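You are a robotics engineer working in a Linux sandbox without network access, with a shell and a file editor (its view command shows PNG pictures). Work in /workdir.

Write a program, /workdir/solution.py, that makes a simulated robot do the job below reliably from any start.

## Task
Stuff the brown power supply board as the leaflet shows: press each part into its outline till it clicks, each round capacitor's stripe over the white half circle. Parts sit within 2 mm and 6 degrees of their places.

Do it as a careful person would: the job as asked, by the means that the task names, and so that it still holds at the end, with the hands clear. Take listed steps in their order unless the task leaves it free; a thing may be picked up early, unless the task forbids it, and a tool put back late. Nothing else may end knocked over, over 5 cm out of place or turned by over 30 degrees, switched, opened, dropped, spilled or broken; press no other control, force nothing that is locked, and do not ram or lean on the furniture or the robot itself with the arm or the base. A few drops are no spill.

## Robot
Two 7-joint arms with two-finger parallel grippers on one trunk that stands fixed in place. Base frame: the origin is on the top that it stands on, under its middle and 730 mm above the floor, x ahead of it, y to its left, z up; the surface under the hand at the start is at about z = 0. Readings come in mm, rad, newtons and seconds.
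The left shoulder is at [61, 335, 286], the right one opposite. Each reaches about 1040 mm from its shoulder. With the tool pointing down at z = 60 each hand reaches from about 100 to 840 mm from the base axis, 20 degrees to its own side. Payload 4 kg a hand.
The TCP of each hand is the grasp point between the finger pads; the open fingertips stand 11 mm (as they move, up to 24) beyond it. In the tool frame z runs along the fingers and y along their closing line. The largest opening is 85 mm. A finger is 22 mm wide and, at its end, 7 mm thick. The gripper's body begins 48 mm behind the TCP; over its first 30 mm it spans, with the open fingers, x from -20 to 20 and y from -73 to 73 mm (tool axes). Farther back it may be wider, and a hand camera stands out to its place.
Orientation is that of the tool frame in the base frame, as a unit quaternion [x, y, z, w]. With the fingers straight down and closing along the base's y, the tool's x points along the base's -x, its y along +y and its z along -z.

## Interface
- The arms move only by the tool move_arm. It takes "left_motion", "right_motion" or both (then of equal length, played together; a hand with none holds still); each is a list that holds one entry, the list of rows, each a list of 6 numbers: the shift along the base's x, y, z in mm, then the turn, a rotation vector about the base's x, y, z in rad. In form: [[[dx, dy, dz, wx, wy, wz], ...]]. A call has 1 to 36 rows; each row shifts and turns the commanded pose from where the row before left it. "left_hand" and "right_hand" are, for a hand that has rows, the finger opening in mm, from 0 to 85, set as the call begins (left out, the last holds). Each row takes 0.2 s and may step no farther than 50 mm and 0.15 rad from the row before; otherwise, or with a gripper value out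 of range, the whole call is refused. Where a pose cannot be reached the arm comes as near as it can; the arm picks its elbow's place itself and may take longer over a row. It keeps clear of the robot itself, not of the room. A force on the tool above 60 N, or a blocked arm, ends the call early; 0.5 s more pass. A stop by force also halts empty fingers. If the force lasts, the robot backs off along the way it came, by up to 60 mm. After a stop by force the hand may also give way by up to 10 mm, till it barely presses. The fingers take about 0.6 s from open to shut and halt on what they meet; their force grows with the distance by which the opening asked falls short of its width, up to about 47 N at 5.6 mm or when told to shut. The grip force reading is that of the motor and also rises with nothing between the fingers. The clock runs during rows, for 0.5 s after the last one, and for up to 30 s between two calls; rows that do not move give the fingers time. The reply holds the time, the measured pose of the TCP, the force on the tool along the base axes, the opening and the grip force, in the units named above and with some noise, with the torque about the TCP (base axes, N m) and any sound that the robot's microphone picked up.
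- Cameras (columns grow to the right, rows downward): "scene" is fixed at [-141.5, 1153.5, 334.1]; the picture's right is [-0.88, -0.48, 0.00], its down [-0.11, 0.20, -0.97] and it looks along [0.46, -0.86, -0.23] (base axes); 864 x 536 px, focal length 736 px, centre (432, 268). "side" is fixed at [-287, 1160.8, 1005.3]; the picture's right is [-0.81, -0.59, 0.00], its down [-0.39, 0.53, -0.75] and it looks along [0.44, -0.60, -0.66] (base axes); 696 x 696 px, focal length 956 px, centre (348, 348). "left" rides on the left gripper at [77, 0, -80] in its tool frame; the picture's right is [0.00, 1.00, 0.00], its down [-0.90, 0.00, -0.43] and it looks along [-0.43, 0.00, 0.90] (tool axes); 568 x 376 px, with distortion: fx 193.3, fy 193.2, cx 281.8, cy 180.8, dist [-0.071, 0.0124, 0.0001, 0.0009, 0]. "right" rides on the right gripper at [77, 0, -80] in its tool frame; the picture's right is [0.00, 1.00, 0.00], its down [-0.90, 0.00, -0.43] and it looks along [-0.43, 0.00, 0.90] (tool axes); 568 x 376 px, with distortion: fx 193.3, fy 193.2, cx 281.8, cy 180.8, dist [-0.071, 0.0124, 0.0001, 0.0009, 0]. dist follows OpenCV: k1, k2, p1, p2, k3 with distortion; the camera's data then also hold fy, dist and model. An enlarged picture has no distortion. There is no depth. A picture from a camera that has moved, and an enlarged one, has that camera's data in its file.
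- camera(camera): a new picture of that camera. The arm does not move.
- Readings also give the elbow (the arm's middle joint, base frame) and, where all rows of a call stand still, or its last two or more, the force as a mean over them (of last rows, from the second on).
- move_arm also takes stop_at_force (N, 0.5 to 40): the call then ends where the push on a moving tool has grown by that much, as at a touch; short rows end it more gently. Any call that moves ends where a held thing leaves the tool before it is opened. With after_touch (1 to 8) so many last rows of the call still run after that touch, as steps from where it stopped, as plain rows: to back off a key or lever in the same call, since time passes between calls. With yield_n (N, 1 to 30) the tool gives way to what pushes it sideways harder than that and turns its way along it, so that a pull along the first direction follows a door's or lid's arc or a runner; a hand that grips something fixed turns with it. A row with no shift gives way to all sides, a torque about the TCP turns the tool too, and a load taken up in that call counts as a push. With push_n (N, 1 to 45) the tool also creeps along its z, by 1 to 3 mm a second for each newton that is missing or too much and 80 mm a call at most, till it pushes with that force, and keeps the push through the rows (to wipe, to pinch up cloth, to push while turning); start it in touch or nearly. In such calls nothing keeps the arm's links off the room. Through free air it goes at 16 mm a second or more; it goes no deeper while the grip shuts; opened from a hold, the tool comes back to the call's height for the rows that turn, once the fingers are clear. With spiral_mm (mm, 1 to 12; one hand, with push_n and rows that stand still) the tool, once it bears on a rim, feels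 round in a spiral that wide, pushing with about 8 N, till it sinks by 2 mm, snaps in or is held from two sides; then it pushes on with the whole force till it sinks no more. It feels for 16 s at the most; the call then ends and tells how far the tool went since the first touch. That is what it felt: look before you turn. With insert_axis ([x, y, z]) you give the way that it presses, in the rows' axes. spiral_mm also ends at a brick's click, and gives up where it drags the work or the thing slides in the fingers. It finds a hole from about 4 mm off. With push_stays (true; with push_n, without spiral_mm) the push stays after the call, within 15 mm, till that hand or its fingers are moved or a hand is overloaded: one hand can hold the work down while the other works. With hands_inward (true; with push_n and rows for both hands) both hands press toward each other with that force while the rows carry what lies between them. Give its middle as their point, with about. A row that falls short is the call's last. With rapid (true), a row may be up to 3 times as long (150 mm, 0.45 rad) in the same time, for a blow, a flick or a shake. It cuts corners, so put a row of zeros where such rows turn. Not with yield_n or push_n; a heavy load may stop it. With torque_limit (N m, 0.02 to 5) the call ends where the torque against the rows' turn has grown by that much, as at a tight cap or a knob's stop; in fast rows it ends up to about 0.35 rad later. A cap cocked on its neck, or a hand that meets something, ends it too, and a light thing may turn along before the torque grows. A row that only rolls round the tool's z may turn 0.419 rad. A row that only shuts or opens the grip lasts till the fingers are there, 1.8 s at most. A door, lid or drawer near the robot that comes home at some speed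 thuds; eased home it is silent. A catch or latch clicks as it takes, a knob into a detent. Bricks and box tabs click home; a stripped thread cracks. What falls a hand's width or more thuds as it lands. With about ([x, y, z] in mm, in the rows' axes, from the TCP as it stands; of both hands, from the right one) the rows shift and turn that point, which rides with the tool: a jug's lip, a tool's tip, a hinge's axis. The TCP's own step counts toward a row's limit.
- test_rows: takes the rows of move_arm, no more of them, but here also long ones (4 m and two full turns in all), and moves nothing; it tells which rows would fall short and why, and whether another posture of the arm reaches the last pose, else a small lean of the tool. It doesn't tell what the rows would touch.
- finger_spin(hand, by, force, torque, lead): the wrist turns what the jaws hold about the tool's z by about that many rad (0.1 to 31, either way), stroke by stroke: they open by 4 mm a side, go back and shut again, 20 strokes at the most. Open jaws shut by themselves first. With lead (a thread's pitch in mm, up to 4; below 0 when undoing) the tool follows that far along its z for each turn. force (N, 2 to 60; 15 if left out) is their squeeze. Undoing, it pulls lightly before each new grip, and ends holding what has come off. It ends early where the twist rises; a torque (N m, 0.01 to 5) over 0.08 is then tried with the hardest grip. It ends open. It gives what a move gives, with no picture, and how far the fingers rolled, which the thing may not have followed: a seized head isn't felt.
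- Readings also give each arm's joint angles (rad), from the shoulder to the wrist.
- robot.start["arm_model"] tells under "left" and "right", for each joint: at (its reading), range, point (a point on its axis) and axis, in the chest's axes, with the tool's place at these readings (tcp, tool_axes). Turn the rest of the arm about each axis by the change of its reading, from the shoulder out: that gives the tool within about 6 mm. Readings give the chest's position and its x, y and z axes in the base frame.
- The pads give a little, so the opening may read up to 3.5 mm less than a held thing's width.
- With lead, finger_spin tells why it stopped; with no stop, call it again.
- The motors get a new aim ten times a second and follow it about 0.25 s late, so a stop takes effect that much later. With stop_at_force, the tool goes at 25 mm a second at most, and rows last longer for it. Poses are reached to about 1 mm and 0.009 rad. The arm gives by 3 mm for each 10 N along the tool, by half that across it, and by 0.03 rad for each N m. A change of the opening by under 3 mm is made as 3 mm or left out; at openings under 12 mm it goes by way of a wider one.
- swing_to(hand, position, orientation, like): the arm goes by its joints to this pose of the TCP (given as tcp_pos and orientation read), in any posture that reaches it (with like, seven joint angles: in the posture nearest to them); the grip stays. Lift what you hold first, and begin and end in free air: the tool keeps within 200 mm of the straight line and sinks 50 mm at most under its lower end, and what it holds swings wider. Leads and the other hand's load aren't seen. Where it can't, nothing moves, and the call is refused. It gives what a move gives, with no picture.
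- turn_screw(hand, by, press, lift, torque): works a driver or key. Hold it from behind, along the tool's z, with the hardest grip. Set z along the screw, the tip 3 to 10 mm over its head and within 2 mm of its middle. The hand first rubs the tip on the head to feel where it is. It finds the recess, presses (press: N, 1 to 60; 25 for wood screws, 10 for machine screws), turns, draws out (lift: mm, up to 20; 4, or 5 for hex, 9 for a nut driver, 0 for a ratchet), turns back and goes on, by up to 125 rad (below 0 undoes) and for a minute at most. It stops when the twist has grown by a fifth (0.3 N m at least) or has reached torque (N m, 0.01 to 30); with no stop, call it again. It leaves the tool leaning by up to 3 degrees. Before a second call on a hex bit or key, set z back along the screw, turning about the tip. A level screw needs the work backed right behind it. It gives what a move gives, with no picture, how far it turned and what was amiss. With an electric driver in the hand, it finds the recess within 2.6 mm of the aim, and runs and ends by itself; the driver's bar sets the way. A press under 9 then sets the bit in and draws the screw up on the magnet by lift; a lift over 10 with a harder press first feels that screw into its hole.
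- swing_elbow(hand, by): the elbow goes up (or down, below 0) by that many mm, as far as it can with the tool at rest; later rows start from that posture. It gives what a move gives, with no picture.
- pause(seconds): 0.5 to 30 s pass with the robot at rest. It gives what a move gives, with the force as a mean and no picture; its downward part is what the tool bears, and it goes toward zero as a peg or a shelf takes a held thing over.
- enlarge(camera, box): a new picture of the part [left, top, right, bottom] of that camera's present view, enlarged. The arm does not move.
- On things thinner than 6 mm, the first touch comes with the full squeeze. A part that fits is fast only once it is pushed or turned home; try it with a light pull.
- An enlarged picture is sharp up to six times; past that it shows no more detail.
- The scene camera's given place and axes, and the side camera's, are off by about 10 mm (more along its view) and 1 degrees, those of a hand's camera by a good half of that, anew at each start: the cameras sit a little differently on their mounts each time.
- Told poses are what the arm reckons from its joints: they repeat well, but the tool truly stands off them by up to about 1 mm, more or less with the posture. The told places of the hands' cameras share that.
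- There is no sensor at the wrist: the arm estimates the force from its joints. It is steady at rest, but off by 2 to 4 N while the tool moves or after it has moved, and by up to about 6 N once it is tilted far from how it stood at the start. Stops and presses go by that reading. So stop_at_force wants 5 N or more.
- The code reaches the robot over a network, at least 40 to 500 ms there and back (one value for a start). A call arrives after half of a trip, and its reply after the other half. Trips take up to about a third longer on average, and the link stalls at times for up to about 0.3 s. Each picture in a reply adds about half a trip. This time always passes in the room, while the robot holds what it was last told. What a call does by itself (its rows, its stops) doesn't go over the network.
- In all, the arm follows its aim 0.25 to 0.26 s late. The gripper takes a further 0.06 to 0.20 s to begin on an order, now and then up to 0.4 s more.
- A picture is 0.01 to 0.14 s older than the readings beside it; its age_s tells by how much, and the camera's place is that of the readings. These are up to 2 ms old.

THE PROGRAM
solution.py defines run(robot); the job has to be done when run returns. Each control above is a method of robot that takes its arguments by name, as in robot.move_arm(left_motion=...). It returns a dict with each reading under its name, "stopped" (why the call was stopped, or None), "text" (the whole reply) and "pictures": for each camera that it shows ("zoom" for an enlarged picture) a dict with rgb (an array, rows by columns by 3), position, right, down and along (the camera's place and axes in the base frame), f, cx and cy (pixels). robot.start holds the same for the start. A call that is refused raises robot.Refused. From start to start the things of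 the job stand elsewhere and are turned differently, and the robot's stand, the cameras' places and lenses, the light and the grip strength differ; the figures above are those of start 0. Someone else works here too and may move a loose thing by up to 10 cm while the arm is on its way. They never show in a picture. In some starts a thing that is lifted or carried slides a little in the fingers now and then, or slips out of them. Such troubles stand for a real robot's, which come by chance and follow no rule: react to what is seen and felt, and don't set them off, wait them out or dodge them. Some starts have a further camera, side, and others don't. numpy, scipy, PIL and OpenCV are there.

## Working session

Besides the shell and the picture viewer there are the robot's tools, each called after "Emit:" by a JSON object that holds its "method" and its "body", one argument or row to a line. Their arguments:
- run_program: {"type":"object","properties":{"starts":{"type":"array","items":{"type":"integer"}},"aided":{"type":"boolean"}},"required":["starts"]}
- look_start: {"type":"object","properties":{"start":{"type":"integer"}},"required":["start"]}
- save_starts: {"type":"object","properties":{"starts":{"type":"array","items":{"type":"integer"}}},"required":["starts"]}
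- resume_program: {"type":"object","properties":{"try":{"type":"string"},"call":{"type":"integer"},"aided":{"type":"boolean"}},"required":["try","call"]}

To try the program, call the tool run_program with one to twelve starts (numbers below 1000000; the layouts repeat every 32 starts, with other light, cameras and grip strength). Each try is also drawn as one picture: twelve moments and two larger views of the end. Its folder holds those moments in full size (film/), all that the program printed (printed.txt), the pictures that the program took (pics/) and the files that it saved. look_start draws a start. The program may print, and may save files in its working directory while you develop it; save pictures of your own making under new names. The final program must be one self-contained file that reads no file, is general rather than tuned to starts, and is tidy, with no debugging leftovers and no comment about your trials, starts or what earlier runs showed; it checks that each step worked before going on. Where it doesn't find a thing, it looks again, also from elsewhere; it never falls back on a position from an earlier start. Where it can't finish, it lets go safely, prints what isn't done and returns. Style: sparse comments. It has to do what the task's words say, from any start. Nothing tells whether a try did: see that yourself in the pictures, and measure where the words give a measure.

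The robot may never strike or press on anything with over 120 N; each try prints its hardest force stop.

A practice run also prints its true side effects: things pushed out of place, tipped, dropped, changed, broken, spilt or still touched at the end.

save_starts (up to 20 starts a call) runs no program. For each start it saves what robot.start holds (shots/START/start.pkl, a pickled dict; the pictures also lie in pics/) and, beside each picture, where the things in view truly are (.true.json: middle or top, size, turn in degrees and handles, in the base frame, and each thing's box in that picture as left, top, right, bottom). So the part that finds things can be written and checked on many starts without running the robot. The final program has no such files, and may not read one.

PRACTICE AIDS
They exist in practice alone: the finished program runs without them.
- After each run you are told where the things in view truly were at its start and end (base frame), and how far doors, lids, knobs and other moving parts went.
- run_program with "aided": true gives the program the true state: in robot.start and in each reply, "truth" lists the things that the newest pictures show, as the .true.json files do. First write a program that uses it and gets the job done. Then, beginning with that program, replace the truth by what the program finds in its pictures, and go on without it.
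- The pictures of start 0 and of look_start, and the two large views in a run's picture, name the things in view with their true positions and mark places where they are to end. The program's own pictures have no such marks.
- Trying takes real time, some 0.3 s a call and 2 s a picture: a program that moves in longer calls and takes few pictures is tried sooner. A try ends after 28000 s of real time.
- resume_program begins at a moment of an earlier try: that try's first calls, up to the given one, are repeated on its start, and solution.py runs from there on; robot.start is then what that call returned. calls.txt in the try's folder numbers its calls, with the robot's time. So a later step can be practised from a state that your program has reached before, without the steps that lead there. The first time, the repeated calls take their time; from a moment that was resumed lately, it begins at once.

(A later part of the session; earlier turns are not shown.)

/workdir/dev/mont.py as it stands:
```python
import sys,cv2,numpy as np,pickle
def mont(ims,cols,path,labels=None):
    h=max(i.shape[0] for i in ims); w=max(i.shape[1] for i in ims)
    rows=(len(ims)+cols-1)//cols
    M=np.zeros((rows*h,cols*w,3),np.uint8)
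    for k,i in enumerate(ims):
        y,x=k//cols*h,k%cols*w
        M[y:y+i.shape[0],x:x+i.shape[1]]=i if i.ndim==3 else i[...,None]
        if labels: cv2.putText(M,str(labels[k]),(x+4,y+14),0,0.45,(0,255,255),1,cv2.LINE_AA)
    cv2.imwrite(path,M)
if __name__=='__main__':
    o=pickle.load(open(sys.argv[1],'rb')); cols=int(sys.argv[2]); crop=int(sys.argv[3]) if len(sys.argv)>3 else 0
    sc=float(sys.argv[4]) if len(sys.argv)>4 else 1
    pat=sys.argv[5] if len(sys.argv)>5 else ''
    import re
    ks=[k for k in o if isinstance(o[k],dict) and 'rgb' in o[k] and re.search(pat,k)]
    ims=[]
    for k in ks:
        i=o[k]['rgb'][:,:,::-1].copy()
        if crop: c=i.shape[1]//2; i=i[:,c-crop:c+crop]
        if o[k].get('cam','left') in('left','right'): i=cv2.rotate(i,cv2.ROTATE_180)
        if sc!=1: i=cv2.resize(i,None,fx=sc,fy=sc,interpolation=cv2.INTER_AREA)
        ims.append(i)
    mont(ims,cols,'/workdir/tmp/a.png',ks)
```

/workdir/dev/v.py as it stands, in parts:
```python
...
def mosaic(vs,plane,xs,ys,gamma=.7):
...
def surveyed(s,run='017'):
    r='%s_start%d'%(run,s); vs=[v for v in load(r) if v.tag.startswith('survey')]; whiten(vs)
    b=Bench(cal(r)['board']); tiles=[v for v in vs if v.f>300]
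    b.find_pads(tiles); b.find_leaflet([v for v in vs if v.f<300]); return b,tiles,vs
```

```bash
cd /workdir && cat src/d_rig.py
```

```text
# The robot

MOUNT = aimed([-0.4305, 0, 0.9026], [-0.9026, 0, -0.4305], [77, 0, -80])
HAND_BALLS = np.array([(0, 0, 6, 24), (0, 22, -28, 28), (0, -22, -28, 28), (0, 42, -70, 33), (0, -42, -70, 33),
                       (0, 0, -115, 44), (81, 0, -98, 28), (-45, 0, -100, 27), (58, 24, -154, 32),
                       (58, -24, -154, 32)], float)
ARM_RADII = np.r_[np.full(7, 56), np.full(6, 48), np.full(4, 45)]
FRAME_SOLIDS = [Solid(46, 46, (0, 80), radius=46), Solid((-135, 68), 30, (76, 103)),
                Solid(17, 17, (0, 900), shift(-12, 0, 90) @ turn(Y, -14)),
                Solid(49, 49, (0, 230), shift(60, 330), 49), Solid(49, 49, (0, 230), shift(60, -330), 49)]
SWIVELS = np.array([0, 0.35, -0.35, 0.75, -0.75])


def fingertip(opening):
    return np.sqrt(57.5 ** 2 - (37 - (85.4 - opening) / 2) ** 2) - 33


def finger_solids(opening):
    tip, h = fingertip(opening), opening / 2
    return [Solid(x, (side * (h + near), side * (h + far)), (tip - top, tip - end))
            for x, near, far, top, end in [(11, 0, 7, 38, 0), (8, 7, 13.5, 40, 6), (14, 0, 33, 55, 38)]
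            for side in (1, -1)]


def hand_solids(opening):
    return finger_solids(opening) + [
        Solid(19, opening / 2 + 41 - 0.1 * opening, (-55, fingertip(opening) - 55)),
        Solid(20, 62 + 0.14 * opening, (-100, -55)), Solid(39, 39, (-260, -100), radius=39),
        Solid((62, 100), 17, (-116, -81)), Solid((36, 72), 10, (-126, -103)),
        Solid((-57, -33), 18, (-121, -81)), Solid((35, 81), 46, (-169, -139))]


def hand_points(opening):
    solids = hand_solids(opening)
    return (np.vstack([s.points(4) for s in solids[:4]]),
            np.vstack([s.points(10 if i < 4 else 19) for i, s in enumerate(solids[4:])]))


class Rig:
    """Moves the arms clear of the room and of each other, and takes pictures."""

    def __init__(self, robot):
        self.robot, self.state, self.heard = robot, robot.start, ''
        self.chain = {h: Chain(robot.start['arm_model'][h], robot.start['chest position']) for h in HANDS}
        self.mount = {h: MOUNT for h in HANDS}
        self.lens = {h: robot.start['pictures'][h] for h in HANDS}
        self.white = {h: np.ones(3) for h in HANDS}
        self.room = []
        self.rest = {h: self.chain[h].sign * [side * 0.75, 0.1, 0, 2.0, 0, 1.04, 0] for h, side in zip(HANDS, (1, -0.3))}

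    def pose(self, hand):
        return frame(Rot.from_quat(self.state[hand + '_orientation']).as_matrix(), self.state[hand + '_tcp_pos'])

    def joints(self, hand):
        return np.array(self.state[hand + '_joint angles'])

    def force(self, hand):
        return np.array(self.state[hand + '_contact_force'])

    def opening(self, hand):
        return self.state[hand + '_grip_width']

    def call(self, name, **arguments):
        self.state = getattr(self.robot, name)(**arguments)
        self.heard += ''.join(line for line in self.state['text'].lower().splitlines() if 'heard' in line)
        return self.state['stopped']

    def rows(self, hand, rows, opening=None, **options):
        if opening is not None:
            options[hand + '_hand'] = float(np.clip(opening, 0, 85))
        return self.call('move_arm', **{hand + '_motion': [np.asarray(rows, float).tolist()]}, **options)

    def step(self, hand, by, pace=40, rest=1, **options):
        by = np.r_[by, np.zeros(6 - len(by))]
        count = int(min(36 - rest, max(1, np.ceil(norm(by[:3]) / pace), np.ceil(norm(by[3:]) / 0.12))))
        return self.rows(hand, [by / count] * count + [np.zeros(6)] * rest, **options)

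    def line(self, hand, goal, pace=40, rest=1, **options):
        now = self.pose(hand)
        by = np.r_[goal[:3, 3] - now[:3, 3], rotvec(goal[:3, :3] @ now[:3, :3].T)]
        return self.step(hand, by, pace, rest, **options)

    def fingers(self, hand, opening, rest=4):
        return self.rows(hand, np.zeros((rest, 6)), opening)

    def balls(self, hand, Q):
        T, P, _ = self.chain[hand].forward(Q)
        links = [P[:, a, None] + np.linspace(0, 1, n, endpoint=last)[:, None] * (P[:, b] - P[:, a])[:, None]
                 for a, b, n, last in [(1, 3, 7, False), (3, 5, 6, False), (5, 6, 4, True)]]
        return np.concatenate(links + [apply(T, HAND_BALLS[:, :3])], 1), np.r_[ARM_RADII, HAND_BALLS[:, 3]]

    def solids(self, hand):
        P = self.chain[hand].forward(self.joints(hand))[1][0]
        links = [Solid(r, r, (-r, norm(P[b] - P[a]) + r), aimed(P[b] - P[a], X + 0.3 * Y, P[a])) for a, b, r in [(1, 3, 52), (3, 5, 46)]]
        return links + [s.moved(self.pose(hand)) for s in hand_solids(self.opening(hand))]

    def gaps(self, hand, Q, other=None):
        """How far each posture keeps from the room, the robot and the other arm, by default in its rest."""
        P, r = self.balls(hand, Q)
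        gap = (clearance(self.room + FRAME_SOLIDS, P[:, 2:], 120) - r[2:]).min(1)
        gap = np.minimum(gap, (norm(P[:, :5, None] - P[:, None, 13:], axis=3) - r[:5, None] - r[13:]).min((1, 2)))
        beside = self.balls(OTHER[hand], self.rest[OTHER[hand]] if other is None else other)[0][0]
        return np.minimum(gap, (norm(P[:, :, None] - beside, axis=3) - r[:, None] - r).min((1, 2)) - 10)

    def postures(self, hand, goals, margin=12, other=None, travel=1.0):
        """The best posture for each goal, and its cost, which is infinite where there is none."""
        chain, goals = self.chain[hand], np.reshape(goals, (-1, 4, 4))
        Q = chain.guesses(goals, SWIVELS)
        cost = 2.5 * np.abs(SWIVELS).repeat(2) + np.tile([0, 2.5], len(SWIVELS))
        cost = cost + travel * np.abs(Q - self.joints(hand)).max(2)
        edge = np.minimum(Q - chain.low, chain.high - Q)
        cost = cost + 6 * np.maximum(0.35 - edge, 0).sum(2) + 4 * np.maximum(0.3 - np.abs(Q[..., 5]), 0)
        i, j = np.nonzero(edge.min(2) > 0.03)
        fine = np.zeros(cost.shape, bool)
        if len(i):
            Q[i, j], ok = chain.solve(goals[i], Q[i, j], rounds=7)
            fine[i, j] = ok & (self.gaps(hand, Q[i, j], other) > margin)
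        cost[~fine] = np.inf
        return Q[np.arange(len(Q)), cost.argmin(1)], cost.min(1)

    def follow(self, hand, q, goal):
        """The postures on a straight line of the tool from a posture to a goal, or None if it can't follow it."""
        chain = self.chain[hand]
        begin = chain.forward(q)[0][0]
        far, angle = apart(begin, goal)
        path = [q]
        for T in between(begin, goal, np.linspace(0, 1, int(max(far / 30, angle / 10)) + 2)[1:]):
            q, ok = chain.solve(T, path[-1], margin=0.04, rounds=8)
            if not ok[0]:
                return None
            path.append(q[0])

    def route(self, hand, goal, margin=22):
        chain, start, other = self.chain[hand], self.joints(hand), self.joints(OTHER[hand])
        ends = np.array([start, goal])
        slack = np.minimum(self.gaps(hand, ends, other) - 4, margin)

        def free(a, b):
            Q = np.linspace(a, b, int(np.abs(a - b).max() / 0.05) + 3)
            away = np.abs(Q[:, None] - ends).max(2)
            return (self.gaps(hand, Q, other) > np.minimum((slack + 40 * away).min(1), margin)).all()

        if free(start, goal):
            return [goal]
        seeds = np.repeat([start, goal, ends.mean(0)], 4, 0)
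        raised = chain.forward(seeds)[0]
        raised[:, :3, 3] += np.tile([(0, 0, 50), (0, 0, 130), (-60, 0, 220), (60, 0, 220)], (3, 1))
        nodes = np.vstack([ends, chain.solve(raised, seeds)[0]])
        for spread in (0, 0.3, 0.6):
            more = nodes[RANDOM.integers(len(nodes), size=int(spread * 80))]
            more = np.clip(more + RANDOM.normal(0, spread, more.shape), chain.low + 0.1, chain.high - 0.1)
            nodes = np.vstack([nodes, more])
            nodes = nodes[(np.arange(len(nodes)) < 2) | (self.gaps(hand, nodes, other) > slack.min())]
            length, checked = norm(nodes[:, None] - nodes, axis=2) + 0.5, set()
            for _ in range(120):
                total, before = dijkstra(length, indices=0, return_predecessors=True)
                if np.isinf(total[1]):
                    break
                way = [1]
                while way[0]:
                    way.insert(0, before[way[0]])
                for edge in zip(way, way[1:]):
                    if edge not in checked and not free(*nodes[list(edge)]):
                        length[edge] = 0
                        break
                    checked.add(edge)
                else:
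                    return list(nodes[way[1:]])
        return None

    def swing(self, hand, goal, depth=0):
        chain, start = self.chain[hand], self.joints(hand)
        path = chain.forward(np.linspace(start, goal, 15))[0]
        P = path[:, :3, 3]
        wide = P[[0, -1], 2].min() - P[:, 2].min() > 25 or norm(P - np.linspace(P[0], P[-1], 15), axis=1).max() > 130
        if not wide or depth > 2:
            try:
                return self.call('swing_to', hand=hand, position=P[-1].tolist(), like=goal.tolist(),
                                 orientation=Rot.from_matrix(path[-1, :3, :3]).as_quat().tolist())
            except self.robot.Refused as refusal:
                debug('refused', hand, start, goal, refusal)
                if depth > 1:
                    return next(filter(None, (self.line(hand, T, rest=0) for T in path[2::4])), None)
        return self.swing(hand, (start + goal) / 2, depth + 1) or self.swing(hand, goal, depth + 1)

    def make_room(self, hand, Q):
        """Sends the other arm to its rest if it stands in the way of these postures."""
        other = OTHER[hand]
        if (self.gaps(hand, Q, self.joints(other)) < np.minimum(self.gaps(hand, Q), 45) - 1).any():
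            self.travel(other, self.rest[other], shove=False)

    def travel(self, hand, q, shove=True):
        """Goes to a posture through free air."""
        goal = self.chain[hand].forward(q)[0][0]
        if np.abs(q - self.joints(hand)).max() < 0.02:
            return
        if shove:
            self.make_room(hand, np.linspace(self.joints(hand), q, 12)[2:])
        way = self.route(hand, q)
        if way is None:
            raise Trouble(f'the {hand} arm finds no free way')
        for posture in way:
            stopped = self.swing(hand, posture)
            if stopped:
                raise Trouble(f'the {hand} arm was stopped: {stopped}')
        far, angle = apart(self.pose(hand), goal)
        if far > 8 or angle > 3:
            raise Trouble(f'the {hand} arm fell short')

    def reach(self, hand, goals, extra=0, other=None):
        """Goes to the cheapest of some poses, and tells which."""
        Q, cost = self.postures(hand, goals, other=other)
        cost = cost + extra
        best = np.argmin(cost)
        if np.isinf(cost[best]):
            raise Trouble(f'the {hand} arm does not reach there')
        self.travel(hand, Q[best], shove=other is None)
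        return best

    def viewpoints(self, hand, target, sights, distance, rolls=range(0, 360, 30)):
        """Tool poses from which the hand's camera looks at a point along given lines of sight."""
        sights = unit(np.reshape(sights, (-1, 3)))
        cameras = aimed(sights, X + 0.3 * Y, target - distance * sights)
        return (cameras[:, None] @ turn(Z, np.array(rolls)) @ turn(X, -14) @ inv(self.mount[hand])).reshape(-1, 4, 4)

    def picture(self, hand, box=None):
        reply = self.robot.camera(camera=hand) if box is None else self.robot.enlarge(camera=hand, box=box)
        data = reply['pictures'][hand if box is None else 'zoom']
        axes = Rot.from_matrix(np.stack([data['right'], data['down'], data['along']], 1)).as_matrix()
        tool = frame(axes @ MOUNT[:3, :3].T, self.pose(hand)[:3, 3])
        view = View(data['rgb'], data['f'], (data['cx'], data['cy']), tool @ self.mount[hand], data.get('dist'))
        view.hand, view.tool, view.white = hand, tool, self.white[hand]
        view.solids = self.solids(hand) + self.solids(OTHER[hand]) + FRAME_SOLIDS
        record(view, reply)
        return view

    def close_ups(self, hand, P, zoom=6):
        """Enlarged pictures that together cover some points."""
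        lens = self.lens[hand]
        wide = View(lens['rgb'], lens['f'], (lens['cx'], lens['cy']), self.pose(hand) @ self.mount[hand], lens.get('dist'))
        size = np.array(wide.rgb.shape[1::-1])
        pixels, half = np.clip(wide.pixels(P), 0, size), size / zoom / 2
        spans = []
        for low, high, h, limit in zip(pixels.min(0), pixels.max(0), half, size):
            count = int(np.ceil((high - low - 0.15 * h) / (1.85 * h)))
            middles = np.linspace(low + h, high - h, count) if count > 1 else [(low + high) / 2]
            spans.append(np.clip(middles, h, limit - h))
        return [self.picture(hand, [int(round(v)) for v in (*(m - half), *(m + half))]) for m in grid(*spans)]
```

```bash
cd /workdir && cat src/e_board.py src/f_bench.py
```

```text
# The board, and the cameras' mounts as measured on its holes

BOARD_SIZE, BOARD_TOP = np.array([250, 170]), 30.3


def slant(bearings, tilts):
    """Directions that lean from straight down, in degrees."""
    a, b = np.radians(grid(np.atleast_1d(bearings), np.atleast_1d(tilts))).T
    return np.stack([np.cos(a) * np.sin(b), np.sin(a) * np.sin(b), -np.cos(b)], 1)


def board_outline(view):
    xs, ys = np.arange(50, 700, 2.0), np.arange(-500, 900, 2.0)
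    image, seen = view.flat(shift(z=BOARD_TOP), xs, ys)
    r, g, b = np.log(image + 8.0).transpose(2, 0, 1)
    mask = (seen & (r - g > 0.08) & (r - g < 0.65) & (g - b > 0.28)).astype('u1')
    mask = cv2.morphologyEx(mask, cv2.MORPH_CLOSE, np.ones((3, 3)))
    mask = cv2.drawContours(mask, cv2.findContours(mask, cv2.RETR_EXTERNAL, cv2.CHAIN_APPROX_SIMPLE)[0], -1, 1, -1)
    mask = cv2.morphologyEx(mask, cv2.MORPH_OPEN, cv2.getStructuringElement(cv2.MORPH_ELLIPSE, (29, 29)))
    for contour in cv2.findContours(mask, cv2.RETR_EXTERNAL, cv2.CHAIN_APPROX_SIMPLE)[0]:
        corners = cv2.boxPoints(cv2.minAreaRect(contour))[:, ::-1] * 2 + [xs[0], ys[0]]
        long, short = sorted(np.diff(corners[:3], axis=0), key=norm, reverse=True)
        if np.allclose([norm(long), norm(short)], BOARD_SIZE, rtol=0.13) and 4 * cv2.contourArea(contour) > 0.7 * BOARD_SIZE.prod():
            return aimed(Z, np.r_[short * np.sign(short[0]), 0], np.r_[corners.mean(0), BOARD_TOP])
    return None


def dark_holes(view, board, step=0.25, half=8):
    """Where the picture shows dark dots in light rings, on the board's plane."""
    xs, ys = np.arange(-160, 160, step), np.arange(-120, 120, step)
    image, seen = view.flat(board, xs, ys)
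    blue = image[..., 2].astype('f4')
    radius = norm(np.mgrid[-half:half + 1, -half:half + 1], axis=0) * step
    disc = radius < 1.8
    pattern = cv2.GaussianBlur((radius > 1.15).astype('f4'), (0, 0), 1.2)
    pattern, disc = (pattern - pattern[disc].mean()) * disc, (disc / disc.sum()).astype('f4')
    spread = np.sqrt(np.maximum(cv2.filter2D(blue ** 2, -1, disc) - cv2.filter2D(blue, -1, disc) ** 2, 0) + 20)
    match = cv2.filter2D(blue, -1, pattern / norm(pattern)) / spread * np.sqrt(disc.max())
    match *= cv2.erode(seen.astype('u1'), np.ones((21, 21)), borderValue=0)
    i, j = np.nonzero((match == cv2.dilate(match, np.ones((11, 11)))) & (match > 0.68))
    fine = [vertex(match[i - a, j - b], match[i, j], match[i + a, j + b]) for a, b in ((1, 0), (0, 1))]
    return np.c_[xs[i] + fine[0] * step, ys[j] + fine[1] * step]


def match_holes(view, board):
    """Pairs the board's holes with pixels."""
    dots = dark_holes(view, board)
    best, guesses = (np.zeros((0, 3)), np.zeros((0, 2))), []
    if len(dots) < 8:
        return best
    for scale in np.arange(0.86, 1.15, 0.02):
        scaled = (dots - dots.mean(0)) * scale + dots.mean(0)
        shifts = (HOLES[:, None, :2] - scaled).reshape(-1, 2)
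        shifts = shifts[norm(shifts, axis=1) < 45]
        votes = (norm(shifts[:, None] - shifts, axis=2) < 2.2).sum(1)
        guesses += [(votes[i], scaled + shifts[i]) for i in np.argsort(-votes)[:2]]
    for _, moved in sorted(guesses, key=lambda g: -g[0])[:6]:
        for tolerance in (2.4, 2.2, 1.8, 1.2, 0.8):
            gap = norm(moved[:, None] - HOLES[:, :2], axis=2)
            near, close = gap.argmin(1), gap.min(1) < tolerance
            if close.sum() < 8:
                break
            A = np.c_[dots, np.ones(len(dots))]
            moved = A @ np.linalg.lstsq(A[close], HOLES[near[close], :2], rcond=None)[0]
        if close.sum() >= max(8, len(best[0]) + 1):
            best = HOLES[near[close]], view.pixels(apply(board, np.c_[dots, np.zeros(len(dots))][close]))
    return best


def adjust(stations, board):
    """The mounts of the cameras and the pose of the board that best explain the holes seen."""
    scale = np.r_[np.ones(3), np.full(3, 0.01)]
    start = frame(board[:3, :3], np.r_[board[:2, 3], BOARD_TOP])
    prior = np.r_[[12, 12, 12, 1.5, 1.5, 1.5] * 2, 30, 30, 0.4, 0.1, 0.1, 10, [0.3, 0.3, 0.3, 0.05, 0.05, 0.05] * len(stations)]

    def unpack(v):
        v = v.reshape(-1, 6) * scale
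        return {h: nudged(MOUNT, v[i]) for i, h in enumerate(HANDS)}, nudged(start, v[2]), v[3:]

    def errors(v):
        mounts, board, offsets = unpack(v)
        out = [v / prior]
        for station, offset in zip(stations, offsets):
            for view, holes, pixels in station:
                view.pose = nudged(view.tool, offset) @ mounts[view.hand]
                miss = (view.pixels(apply(board, holes)) - pixels).ravel() / 0.35
                out.append(miss / (1 + miss ** 2 / 4) ** 0.25)
        return np.concatenate(out)

    result = least_squares(errors, np.zeros(len(prior)), max_nfev=12)
    debug('adjust', [sum(len(s[1]) for s in st) for st in stations], 'rms', np.sqrt(np.mean(result.fun[len(prior):] ** 2)) * 0.35, result.x[:18], np.abs(result.x[18:]).reshape(-1, 6).max(0))
    return unpack(result.x)[:2]


def find_board(rig):
    for hand, x, y in [('left', 340, 350), ('left', 340, 520), ('left', 340, 180), ('right', 340, 0), ('right', 340, -200)]:
        rig.fingers(hand, 85, rest=1)
        rig.reach(hand, rig.viewpoints(hand, np.array([x, y, 0]), -Z, 430))
        board = board_outline(rig.picture(hand))
        if board is not None:
            return board
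    raise Trouble('the board was not found')


def calibrate(rig, board):
    stations = []
    for hand in HANDS:
        rig.fingers(hand, 85, rest=1)
        patch = apply(board, grid([-115 if hand == 'left' else -30, 110], [-62, 62], [0]))
        poses = rig.viewpoints(hand, patch.mean(0), np.r_[[-Z], slant(range(0, 360, 45), [25, 42])], 260)
        poses = poses[poses[:, 2, 3] > 150]
        used, good = [], 0
        while good < 3:
            if len(used) > 7:
                raise Trouble(f'the {hand} camera does not make out the holes of the board')
            novelty = [np.minimum(norm(rotvec(poses[:, :3, :3] @ T[:3, :3].T), axis=1), 1.5)
                       + 2 * np.minimum(norm(poses[:, :3, 2] - T[:3, 2], axis=1), 0.6) for T in used]
            used.append(poses[rig.reach(hand, poses, -4 * np.min(novelty, 0) if used else 0)])
            rig.call('pause', seconds=0.5)
            views = rig.close_ups(hand, patch, zoom=4)
            if not stations:
                board = max((board, board @ turn(Z, 180)), key=lambda B: sum(len(match_holes(v, B)[0]) for v in views))
            station = [(v, *match_holes(v, board)) for v in views]
            if sum(len(s[1]) for s in station) >= 14:
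                stations.append([s for s in station if len(s[1])])
                good += 1
                if good != 2:
                    rig.mount, board = adjust(stations, board)
    return board


# The bench and what lies on it

AREA = np.array([(-440, 580), (-340, 415)])
FIXTURE = [Solid(125, 85, (24, BOARD_TOP)), Solid(131, 91, (18, 24))]
FIXTURE += [Solid(10, y, (0, z), shift(x)) for x in (-100, 100) for y, z in [(86, 18), (106, 3)]]
FIXTURE += [Solid(4.5, 4.5, (0, 5.5), shift(x, y), 4.5) for x in (-100, 100) for y in (-97, 97)]
PAD_TOP, LEAFLET, LEAN = 13.0, np.array([420, 0, 300]), 29
SURE = 0.2
# The kinds that a clue may stand for.
CLUES = {'blue': ['relay'], 'red': ['red'], 'green': ['green'], 'teal': ['teal'], 'yellow': ['yellow', 'large'], 'cream': ['long'],
         'brown': ['brown'], 'copper': ['choke'], 'dark': ['black', 'choke', 'teal'], 'any': ['sink', 'short', 'black', 'long']}


class Part:
    def __init__(self, kind, pose, score):
        self.kind, self.pose, self.score = kind, pose, score
        self.middle = apply(pose, kind.middle)
        self.solids = [s.moved(pose) for s in kind.solids]

    def overlaps(self, other):
        return min(self.solids[0].distance(other.middle), other.solids[0].distance(self.middle)) < 2.5


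def easel(foot, width, height):
    return [Solid(width / 2, (0, 20), (0, height), foot @ turn(X, -LEAN)), Solid(width / 2, (0, 0.66 * height), (0, 2), foot),
            Solid(width / 2 - 70, (0.35 * height, 0.66 * height), (0, 0.55 * height), foot)]


class Bench:
    """The fixed things round the board, the loose parts and the seated ones."""

    def __init__(self, board):
        self.board, self.plane = board, aimed(Z, board[:3, 1], np.r_[board[:2, 3], 0])
        self.table = Solid(3000, 3000, (-100, 0))
        self.fixture = [s.moved(shift(z=board[2, 3] - BOARD_TOP) @ self.plane) for s in FIXTURE]
        self.bounds = [Solid(3000, (AREA[1, 1] + 5, 900), (0, 2000), self.plane), Solid((AREA[0, 1], 3000), (-120, 900), (0, 170), self.plane)]
        self.bounds += easel(self.plane @ shift(AREA[0, 1] + 540, 185), 1000, 320)
        self.leaflet = easel(self.plane @ shift(0, 150), 3000, 330)
        self.pads, self.loose, self.seated = [], [], []

    def fixed(self):
        return self.fixture + self.pads + self.leaflet + self.bounds

    def solids(self, without=()):
        return self.fixed() + [s for p in self.loose + self.seated if p not in without for s in p.solids]

    def ground(self, P):
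        """The height of the table, pad or board under some points."""
        tops = self.fixture + self.pads
        return 200 - np.min([s.entry(P * [1, 1, 0] + 200 * Z, -Z * np.ones_like(P)) for s in tops + [self.table]], 0)

    def find_pads(self, views):
        xs, ys = (np.arange(*span, 1.5) for span in AREA)
        plane, votes = shift(z=PAD_TOP) @ self.plane, 0
        for view in views:
            image, seen = view.flat(plane, xs, ys)
            votes = votes + seen * (likeness('pink', *hues(image, view.white)) - 0.4)
        mask = cv2.morphologyEx((votes > 0).astype('u1'), cv2.MORPH_OPEN, np.ones((15, 15)))
        self.pads = []
        for contour in cv2.findContours(mask, cv2.RETR_EXTERNAL, cv2.CHAIN_APPROX_SIMPLE)[0]:
            corners = apply(plane, np.c_[cv2.boxPoints(cv2.minAreaRect(contour))[:, ::-1] * 1.5 + AREA[:, 0], np.zeros(4)])
            long, short = sorted(np.diff(corners[:3], axis=0), key=norm, reverse=True)
            if norm(short) > 80:
                pose, x, y = aimed(Z, long, corners.mean(0) * [1, 1, 0]), norm(short) / 2, norm(long) / 2
                self.pads += [Solid(x, y, (0, PAD_TOP), pose), Solid(x + 2.5, y + 2.5, (0, 6), pose)]
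                debug('pad', apply(inv(self.plane), pose[:3, 3]), 2 * x, 2 * y, np.degrees(np.arccos(abs(unit(long)[0]))))

    def find_leaflet(self, views):
        """Places the leaflet behind the board where its outline is lighter inside than outside."""
        t = np.linspace(0.05, 0.95, 12)
        outline = np.vstack([grid([-0.5, 0.5], [0], t), grid(t - 0.5, [0], [0, 1])]) * LEAFLET
        outward = np.vstack([grid([-1, 1], [0], 0 * t), grid(0 * t, [0], [-1, 1])])
        images = [np.log(cv2.GaussianBlur(v.rgb.mean(2, dtype='f4'), (0, 0), 0.8) + 20) for v in views]
        tries = grid(np.arange(-80, 220, 10), np.arange(150, 250, 10), np.arange(-12, 13, 3))
        for band in (14, 10, 7, 5, 4, 3):
            feet = self.plane @ frame(None, tries * [1, 1, 0]) @ turn(Z, tries[:, 2])
            rims = [apply(feet @ turn(X, -LEAN), outline + d * outward) for d in (-band, band)]
            total = 0
            for view, image in zip(views, images):
                inner, outer = (sample(image, view.pixels(rim)) for rim in rims)
                total = total + (np.clip(inner - outer, -0.25, 0.25) * (inner * outer > 0)).mean(1)
            best = np.argsort(-total)[:10]
            self.leaflet = easel(feet[best[0]], *LEAFLET[::2])
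            last = tries[best[0]]
            tries = RANDOM.normal(tries[best].repeat(50, 0), np.multiply(band, [0.4, 0.4, 0.1]))
        debug('leaflet', last, total.max())

    def clues(self, view):
        """Places where a picture shows a part's colour, or anything at all ('any'): colour, strength and place."""
        eye, size = view.pose[:3, 3], np.array(view.rgb.shape[1::-1])
        way = view.pose[:3, :3] @ np.r_[(size / 2 - view.centre) / view.f, 1]
        shrink = max(1, view.f * abs(way[2]) / eye[2] / 1.3)
        image = cv2.resize(view.rgb, None, fx=1 / shrink, fy=1 / shrink, interpolation=cv2.INTER_AREA)
        uv = (np.dstack(np.indices(image.shape[:2])[::-1]) + 0.5) * shrink - 0.5
        rays = np.dstack([(uv - view.centre) / view.f, np.ones(uv.shape[:2])]) @ view.pose[:3, :3].T
        few, sight = rays[::2, ::2].copy(), eye + np.outer(np.linspace(0, -eye[2] / way[2], 8), way)
        # Table, board, pads, their dark rims, the fixture's feet, and what hides the bench.
        groups = [[self.table], self.fixture[:1], self.pads[::2], self.fixture[1:2] + self.pads[1::2], self.fixture[2:],
                  view.solids + self.leaflet + self.bounds + [p.solids[0] for p in self.seated]]
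        groups = [[s.entry(eye, few) for s in group if s.distance(sight).min() < 220] for group in groups]
        what = np.argmin([np.min(group + [np.full(few.shape[:2], 1e4)], 0) for group in groups], 0)
        what = cv2.resize(what.astype('u1'), image.shape[1::-1], interpolation=cv2.INTER_NEAREST)
        height = np.array([0, BOARD_TOP, PAD_TOP, 0, 0, 0])[what] + 11
        P = eye + rays * (height - eye[2])[..., None] / np.minimum(rays[..., 2:], -1e-3)
        local = apply(inv(self.plane), P)[..., :2]
        what[((local < AREA[:, 0]) | (local > AREA[:, 1])).any(2)] = 5

        def within(*kinds, margin=5):
            return cv2.erode(np.isin(what, kinds).astype('u1'), np.ones((margin, margin)))

        hue, saturation, brightness = hues(image, view.white)
        around = cv2.medianBlur(brightness.astype('u1'), 101) + 5.0
        colours, log = (hue, saturation, 130 * brightness / around), cv2.GaussianBlur(np.log(brightness + 20), (0, 0), 0.7)
        edges = np.hypot(cv2.Sobel(log, -1, 1, 0), cv2.Sobel(log, -1, 0, 1)) / 8
        edges -= cv2.morphologyEx(edges, cv2.MORPH_OPEN, np.ones((5, 5)))
        maps = {key: likeness(key, *colours) * within(0, 1, 2, 3, 4) for key in CLUES if key not in ('any', 'dark')}
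        maps['dark'] = likeness('dark', hue, saturation, 170 * brightness / around) * within(0, 1, 2, 4)
        maps['any'] = np.clip(edges / 0.015 - 0.7, 0, 1) * within(0, margin=7) + likeness('metal', *colours) * within(1, 2, margin=9) / 2
        found = []
        for key, evidence in maps.items():
            evidence = cv2.GaussianBlur(evidence.astype('f4'), (0, 0), 11 if key == 'any' else 7)
            evidence = evidence - cv2.blur(evidence, (71, 71))
            peaks = (evidence == cv2.dilate(evidence, np.ones((17, 17)))) & (evidence > 0.04)
            found += [(key, strength, place) for strength, place in zip(evidence[peaks], P[peaks])]
        return found

    def chips(self, views, place, reach, scale, without=()):
        return [Chip(view, place, reach, scale, self.solids(without)) for view in views]

    def fit(self, views, kind, place, without=(), leaning=False):
        """The poses near a place that the pictures support best, the best first."""
        spread = 4 + 0.5 * kind.reach
        rough, fine = (self.chips(views, place, kind.reach + spread + 8, scale, without) for scale in (2, 4.5))
        place, steps = np.r_[place[:2], self.ground(place)], np.linspace(-spread, spread, 2 * int(spread / 2.5) + 1)
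        if leaning:
            poses = frame(Rot.random(1500, RANDOM).as_matrix())
            poses = np.array([kind.rested(T, place * [1, 1, 0] + max(place[2] - 13, 0) * Z) for T in poses])
            shifts = grid(steps[::2], steps[::2], [0, 5, 10, 15])
        else:
            poses = shift(*place) @ (turn(Z, np.arange(0, 360, 12))[:, None] @ kind.rests).reshape(-1, 4, 4)
            shifts = grid(steps, steps, [0])
        poses, scores = sweep(kind, rough, poses, shifts, 2.0 if leaning else 1.1)
        for count, angle, step in [(40, 10, 2), (16, 5, 1.2)][not leaning:]:
            seeds = distinct(kind, poses, scores, count, 4)
            turns = RANDOM.normal(0, np.radians(angle), (12, 6)) * [0, 0, 0, 1, 1, 1] * (np.arange(12) > 0)[:, None]
            poses = np.vstack([nudged(T, turns, kind.middle) for T in seeds])
            poses, scores = sweep(kind, rough, poses, step * grid(*[(-1, 0, 1)] * 3), 0.6 * step)
        poses = np.array([refine(kind, rough, T, (1.5, 1, 0.7)) for T in distinct(kind, poses, scores, 8, 3)])
        best = poses[np.argmax([judge(kind, rough, T, 0.5)[0] for T in poses])]
        poses = np.vstack([poses, best @ kind.twins])
        poses = distinct(kind, poses, np.array([judge(kind, rough, T, 0.7)[0] for T in poses]), 6, 1.5)
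        found = []
        for T in poses:
            T = refine(kind, fine, T, (1, 0.7, 0.5, 0.35, 0.3))
            sunk = max(-1.5 - apply(T, kind.hull)[:, 2].min(), 0)
            found.append(Part(kind, T, judge(kind, fine, T)[0] - 0.05 * sunk))
        return sorted(found, key=lambda p: -p.score)
```

```bash
cd /workdir && cat dev/v.py dev/run_survey.py; ls runs shots
```

```text
import sys,os,glob,pickle,time
_src=''.join(open(f).read() for f in sorted(glob.glob('/workdir/src/[a-z]_*.py')))
open('/tmp/_all.py','w').write(_src)
exec(compile(_src,'/tmp/_all.py','exec'))
sys.path.insert(0,'/workdir/dev')
from mont import mont
np.set_printoptions(suppress=True,precision=2,linewidth=200)
def debug(*a): print(*a)
def record(*a): pass
def load(run):
    vs=[]
    with open(f'/workdir/runs/{run}/views.pkl','rb') as f:
        while True:
            try: d=pickle.load(f)
            except EOFError: break
            v=View.__new__(View); v.__dict__.update(d); vs.append(v)
            if 'raw' in d: v.solids=[Solid(*h,p,r) for h,p,r in d['raw']]
            if 'balls' in d:
                v.solids=[x.moved(v.tool) for x in hand_solids(v.opening)]+FRAME_SOLIDS
                for (P,r),h in zip(v.balls,HANDS):
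                    P=P[0]; v.solids+=[Solid(r, r, (-r, norm(P[b] - P[a]) + r), aimed(P[b] - P[a], X + 0.3 * Y, P[a])) for a, b, r in [(0, 7, 52), (7, 13, 46)]+[(13,17,60)]*(h!=v.hand)]
    return vs
def cal(run): return pickle.load(open(f'/workdir/runs/{run}/cal.pkl','rb'))
def upright(v,size=376,gamma=.7):
    d=v.pixels(v.pose[:3,3]+v.pose[:3,:3]@np.r_[(np.array([284,188])-v.centre)/v.f,1]*170+[[0,0,0],[0,0,10]]); d=d[1]-d[0]
    a=np.degrees(np.arctan2(d[0],-d[1])) if norm(d)>8 else 0
    M=cv2.getRotationMatrix2D((284,188),a,size/376); M[0,2]-=284-size/2; M[1,2]-=188-size/2
    return M
def draw(v,shape,T,size=376,gamma=.7,zoom=1,col=(0,0,255),center=None):
    P=apply(T,shape.middle) if center is None else center
    eye=v.pose[:3,3]; far=norm(P-eye); sc=size/(2*shape.reach+10)*zoom
    C=View(None,sc*far,(size/2,size/2),aimed(P-eye,-Z+0.05*v.pose[:3,1],eye))
    st=(np.arange(size)-size/2)/C.f; rays=grid(st,st,[1])[:,[1,0,2]].reshape(size,size,3)@C.pose[:3,:3].T
    im=cv2.remap(v.rgb,v.pixels(eye+rays).astype('f4'),None,cv2.INTER_CUBIC); im=np.ascontiguousarray((255*(im[...,::-1]/255)**gamma).astype('u1'))
    e=shape.aspect((eye-P)@T[:3,:3],30)[1]
    for p in C.pixels(apply(T,e[:,:3])): cv2.circle(im,(int(p[0]*16),int(p[1]*16)),12,col,-1,cv2.LINE_AA,4)
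    return im
def lying(kind,c,yaw,tilt=90):
    R=turn(Z,yaw-90*kind.round)@turn(X,tilt)@(turn(Z,90) if kind.round else np.eye(4))
    return shift(*c)@R@shift(*-(kind.middle-[0,0,2]))
def crop(v,P,reach,size=300,gamma=.7):
    eye=v.pose[:3,3]; far=norm(P-eye); sc=size/(2*reach)
    C=View(None,sc*far,(size/2,size/2),aimed(P-eye,-Z+0.05*v.pose[:3,1],eye))
    st=(np.arange(size)-size/2)/C.f; rays=grid(st,st,[1])[:,[1,0,2]].reshape(size,size,3)@C.pose[:3,:3].T
    im=cv2.remap(v.rgb,v.pixels(eye+rays).astype('f4'),None,cv2.INTER_CUBIC); return np.ascontiguousarray((255*(im[...,::-1]/255)**gamma).astype('u1'))
def mosaic(vs,plane,xs,ys,gamma=.7):
    G=apply(plane,grid(xs,ys,[0])).reshape(len(xs),len(ys),3)
    out=np.zeros(G.shape,'u1'); best=np.full(G.shape[:2],1e9)
    for v in vs:
        im,seen=v.flat(plane,xs,ys)
        eye=v.pose[:3,3]; d=norm(G[...,:2]-eye[:2],axis=2)
        s=G[::4,::4]; hid=np.zeros(s.shape[:2],bool)
        for so in [x.moved(v.tool,3) for x in hand_solids(v.opening)[:8]]+FRAME_SOLIDS: hid|=so.entry(eye,s-eye)<1
        hid=cv2.resize(hid.astype('u1'),G.shape[1::-1],interpolation=0)
        d=d+1000.*hid+(2000 if v.f<300 else 0)
        m=seen&(d<best); out[m]=im[m]; best[m]=d[m]
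    return np.ascontiguousarray((255*(out[::-1,::-1,::-1]/255)**gamma).astype('u1'))
def wire(v,solids,gamma=.55,cols=[(0,0,255),(0,255,0),(255,0,0),(255,0,255),(0,200,255)],im=None):
    if im is None: im=np.ascontiguousarray((255*(v.rgb[...,::-1]/255)**gamma).astype('u1'))
    for k,s in enumerate(solids):
        C=grid(*[(-h,h) for h in s.half])
        for i in range(8):
            for b in (1,2,4):
                if not i&b:
                    L=np.linspace(C[i],C[i|b],max(2,int(norm(C[i]-C[i|b])/(900/v.f)))); W=apply(s.pose,L); W=W[(W-v.pose[:3,3])@v.pose[:3,2]>20]
                    for p in v.pixels(W):
                        if abs(p).max()<2000: cv2.circle(im,(int(p[0]*16),int(p[1]*16)),10,cols[k%len(cols)],-1,cv2.LINE_AA,4)
    return im

import json
def truth(s):
    out={}
    for f in glob.glob(f'/workdir/shots/{s}/pics/*.true.json'):
        for t in json.load(open(f))['things']: out[(t['name'],tuple(t['centre']))]=t
    names={k.name:key for key,k in KINDS.items()}
    return [(names[t['name']],t) for t in out.values() if t['name'] in names]
def whiten(vs):
    for h in HANDS:
        mine=[v for v in vs if v.hand==h]
        px=np.vstack([cv2.blur(v.rgb,(5,5))[::8,::8] for v in mine]); hu,sa,br=hues(px,np.ones(3)); w=np.median(px[(sa<0.2)&(br>70)&(br<235)],0)
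        for v in mine: v.white=w/w.mean()
def surveyed(s,run='017'):
    r='%s_start%d'%(run,s); vs=[v for v in load(r) if v.tag.startswith('survey')]; whiten(vs)
    b=Bench(cal(r)['board']); tiles=[v for v in vs if v.f>300]
    b.find_pads(tiles); b.find_leaflet([v for v in vs if v.f<300]); return b,tiles,vs


def run(robot):
    rig = Rig(robot)
    rig.room = [Solid(3000, 3000, (-100, 60)), Solid((0, 400), 2000, (0, 320), shift(450) @ turn(Y, 31)), Solid((680, 900), 2000, (0, 2000))]
    t = _time.process_time()
    _TAG[0] = 'find'
    board = find_board(rig)
    debug('board', board[:3, 3], board[:3, 0], rig.state['time'])
    _TAG[0] = 'cal'
    board = calibrate(rig, board)
    debug('board', board[:3, 3], board[:3, 0], rig.state['time'], _time.process_time() - t)
    _pickle.dump(dict(mount=rig.mount, board=board), open('cal.pkl', 'wb'))
    bx, by = board[:2, 3]
    rig.room = [Solid(3000, 3000, (-100, 60)), Solid((0, 400), 2000, (0, 320), shift(bx + 180) @ turn(Y, 31)), Solid((bx + 405, 900), 2000, (0, 2000))]
    k = 0
    far, near = bx + 220, 190
    for hand, spots in [('right', [(near, by - 240), (far, by - 260), (far, by - 500), (near, by - 490)]), ('left', [(near + 20, by - 20), (far - 30, by), (far, by + 270), (near, by + 270)])]:
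        for x, y in spots:
            _TAG[0] = 'survey %d' % k; k += 1
            try:
                P = np.array([x, y, 0.])
                sights = np.r_[[-Z], slant(range(0, 360, 45), [10, 20])]
                poses = rig.viewpoints(hand, P, sights, 400)
                i = rig.reach(hand, poses, np.repeat(12 * np.hypot(*sights.T[:2]), 12))
                rig.call('pause', seconds=0.5)
                rig.picture(hand)
                C = rig.pose(hand) @ rig.mount[hand]
                R = aimed(-Z, C[:3, 1], P)
                n = len(rig.close_ups(hand, apply(R, grid([-225, 225], [-170, 170], [0])), zoom=4))
                debug(hand, x, y, sights[i // 12], C[:3, 3], C[:3, 1], rig.joints(hand), n, rig.state['time'])
            except Trouble as e:
                debug('trouble', hand, x, y, e)
    debug('cpu', _time.process_time() - t)
runs:
002_start1
003_start0
004_start0
005_start0
006_start0
007_start0
008_start0
009_start0
010_start0
011_start0
011_start1
011_start3
012_start0
013_start0
015_start0
016_start0
017_start0
017_start1
017_start11
017_start12
017_start2
017_start3
017_start4
017_start5
018_start0

shots:
0
1
10
11
12
13
14
15
2
3
4
5
6
7
8
9
```

```bash
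cd /workdir && ls runs/017_start0 runs/016_start0 tmp; cat dev/base2.py dev/t3.py dev/run_models.py; cat > tmp/m.py <<'E'
exec(open('/workdir/dev/v.py').read())
b,tiles,vs=surveyed(0)
for v in vs: v.opening=85
im=mosaic(vs,b.plane,np.arange(-450,600,0.8),np.arange(-350,420,0.8))
cv2.imwrite('tmp/a.png',np.ascontiguousarray(im.transpose(1,0,2)[:, ::-1]))
E
python3 tmp/m.py
```

```text
runs/016_start0:
cal.pkl
calls.txt
film
film.png
log.txt
pics
printed.txt
solution.py
views.pkl

runs/017_start0:
cal.pkl
calls.txt
film
film.png
log.txt
pics
printed.txt
solution.py
views.pkl

tmp:
a.png
b.png
brown.png
c.png
cal0.pkl
fit0.pkl
holes.npy
large.png
loose0.pkl
loose1.pkl
loose11.pkl
loose12.pkl
loose2.pkl
loose3.pkl
loose4.pkl
loose5.pkl
m0.png
m1.png
o1.txt
o2.txt
BOARD=frame(rot([0,0,0.0003]),[320.83,309.64,30.38])@frame(rot([0,0,-np.pi/2]))
def tip(w): return 11+np.sqrt(57.5**2-(37-(85.4-w)/2)**2)-44
def lying(c,yaw,H):
    a=np.radians(yaw); x=np.array([np.cos(a),np.sin(a),0]); y=np.array([0,0,1.]); z=np.cross(x,y)
    return frame(np.stack([x,y,z],1),np.array(c)-z*(H/2-5))
def shift(x=0,y=0,z=0): return frame(None,[x,y,z])
def up(T,z): return shift(z=z)@T
def handover(b,P,W,Tk,Hb,name,hold=5.,depth=1.,HP=(330,-40,100),deep=None):
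    GR=tool([0,-1,0],np.array([1.,0,0]),[0,-Tk/2+depth+tip(W),hold-11])
    if GR[2,0]>0: GR=GR@frame(rot([0,0,np.pi]))
    G=P@GR
    b.grip('right',W+12,1)
    b.go('right',up(b.T('right'),30));b.swing('right',up(G,80)) or b.go('right',up(G,80))
    b.go('right',up(G,15)); b.go('right',G,step=8); b.rep('right','at')
    b.grip('right',0); b.rep('right','gripped')
    b.go('right',up(G,80))
    a=np.radians(50); zR=np.array([0,np.sin(a),-np.cos(a)]); Z=np.array([0,np.cos(a),np.sin(a)])
    PH=frame(np.stack([np.cross(-zR,Z),-zR,Z],1),HP)
    b.go('right',up(PH@GR,30))
    b.go('right',PH@GR)
    GL=tool([0,0,-1],np.array([0,-1.,0]),[0,0,(deep or hold+1)+tip(Tk)])
    b.grip('left',Tk+8,1)
    b.go('left',up(PH@shift(z=50)@GL,40),step=30);b.go('left',PH@shift(z=50)@GL)
    b.go('left',PH@shift(z=20)@GL)
    b.zoom('right',HP,45,name+' R0'); b.zoom('left',HP,45,name+' L0')
    b.go('left',PH@GL,step=5); b.rep('left','in')
    b.grip('left',0); b.rep('left','closed'); b.rep('right')
    b.grip('right',W+14); b.rep('left','released')
    b.zoom('right',HP,45,name+' R2'); b.zoom('left',HP,45,name+' L2')
    b.go('right',PH@shift(y=60)@GR)
    return GL

def insert(b,S,GL,name,off=(0,0),fmax=32,release=True,W=10):
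    G=S@shift(*off)@GL
    b.go('left',up(G,9),step=10); b.go('left',up(G,7))
    b.zoom('left',S[:3,3],45,name+' above')
    for i in range(22):
        b.rel('left',[0,0,-1],still=2); r=b.r
        print(name,off,i,(inv(S)@b.T('left')@inv(GL))[:3,3].round(1),r['left_contact_force'],r['left_grip_width'],b.extra())
        if b.r['left_contact_force'][2]>fmax or 'click' in r['text']: break
    b.zoom('left',S[:3,3],45,name+' in')
    return 'click' in r['text']
def over(b,S,GL):
    T=b.T('left'); b.go('left',up(T,50)); G=S@GL
    b.go('left',up(G,100),step=30); b.go('left',up(G,20),step=20)
def leave(b,S,name,w):
    for i in range(4):
        b.rel('left',[0,0,3],still=2); b.rep('left','pull')
        if b.r['left_contact_force'][2]<-2.5: break
    b.grip('left',w); b.rel('left',[0,0,30],still=3)
    c=b.zoom('left',S[:3,3],45,name+' after'); print([t for t in c['truth'] if np.linalg.norm(t['centre']-S[:3,3])<30], S[:3,3])
    b.rel('left',[0,0,80],n=2)
import sys; sys.path.insert(0,'dev')
from kin import *
import pickle, cv2
from mont import mont
def proj(c,P):
    d=P-c['position']; z=d@c['along']; x=d@c['right']/z; y=d@c['down']/z
    k=c.get('dist',[0,0]); r2=x*x+y*y; s=1+k[0]*r2+k[1]*r2*r2
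    u=c['f']*x*s+c['cx']; v=c['f']*y*s+c['cy']; u[(z<0)]=-9
    return u.astype('f4'),v.astype('f4')
ims=[]
for s in range(16):
    st=pickle.load(open(f'shots/{s}/start.pkl','rb'))
    X,Y=np.meshgrid(np.arange(850,-100,-3.),np.arange(950,-550,-3.),indexing='ij')
    c=st['pictures']['side']; im=cv2.remap(c['rgb'],*proj(c,np.stack([X,Y,0*X+10],-1)),cv2.INTER_LINEAR)
    for h,m0 in (('right',Y<200),('left',Y>=200)):
        c=st['pictures'][h]; u,v=proj(c,np.stack([X,Y,0*X+10],-1)); i2=cv2.remap(c['rgb'],u,v,cv2.INTER_LINEAR); m=(v>0)&(v<215)&(u>0)&(u<567)&m0; im[m]=i2[m]
    im=im[...,::-1].copy()
    for p in ((60,330),(60,-330),(0,0)): cv2.circle(im,(int((950-p[1])/3),int((850-p[0])/3)),15,(0,0,255))
    ims.append(im)
mont(ims,4,'tmp/a.png',list(range(16)))


def run(robot):
    rig = Rig(robot)
    c = _pickle.load(open('/workdir/runs/013_start0/cal.pkl', 'rb')); rig.mount = c['mount']; _pickle.dump(c, open('cal.pkl', 'wb'))
    rig.room = [Solid(3000, 3000, (-100, 18)), Solid((230, 410), (175, 445), (0, 34)), Solid((0, 400), (-20, 420), (0, 320), shift(515) @ turn(Y, 31)), Solid((0, 400), (-800, -330), (0, 320), shift(515) @ turn(Y, 31)), Solid((735, 900), 2000, (0, 2000)), Solid((200, 450), (-600, -290), (0, 130))]
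    for hand, name, P, yaw in [('right', 'short', (471, 91, 5), 161), ('right', 'black', (307, 121, 6), 84), ('right', 'green', (186, 123, 8), 1), ('right', 'sink', (365, 139, 8), -86),
                         ('left', 'teal', (444, 198, 10), 122), ('left', 'brown', (425, 245, 12), 0), ('left', 'large', (146, 224, 17), 108), ('left', 'choke', (438, 411, 9), 97), ('left', 'choke', (341, 456, 17), -172), ('left', 'relay', (475, 388, 8), -77),
                         ('left', 'red', (474, 250, 6), 77), ('left', 'long', (501, 638, 5), -60), ('left', 'yellow', (159, 610, 6), -60), ('left', 'sink', (185, 520, 8), 0)]:
        P = np.array(P, float)
        for k, s in enumerate(np.r_[[-Z], slant(yaw + np.array([20, 110, 200, 290]), [48])]):
            for h in (hand, OTHER[hand]):
                try:
                    rig.reach(h, rig.viewpoints(h, P, s, 190 if name in ('sink', 'brown', 'large') else 165))
                except Trouble as e:
                    debug(name, k, h, e); continue
                _TAG[0] = '%s %d' % (name, k)
                rig.call('pause', seconds=0.5)
                rig.close_ups(h, P[None])
                break
pad [378.25  33.5    0.  ] 136.49999999999997 266.99993896484375 0.04751383144283826
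pad [-224.    33.5    0. ] 138.0 267.0 0.047513831458179674
leaflet [109.19 204.5   -0.91] 0.5223807
```

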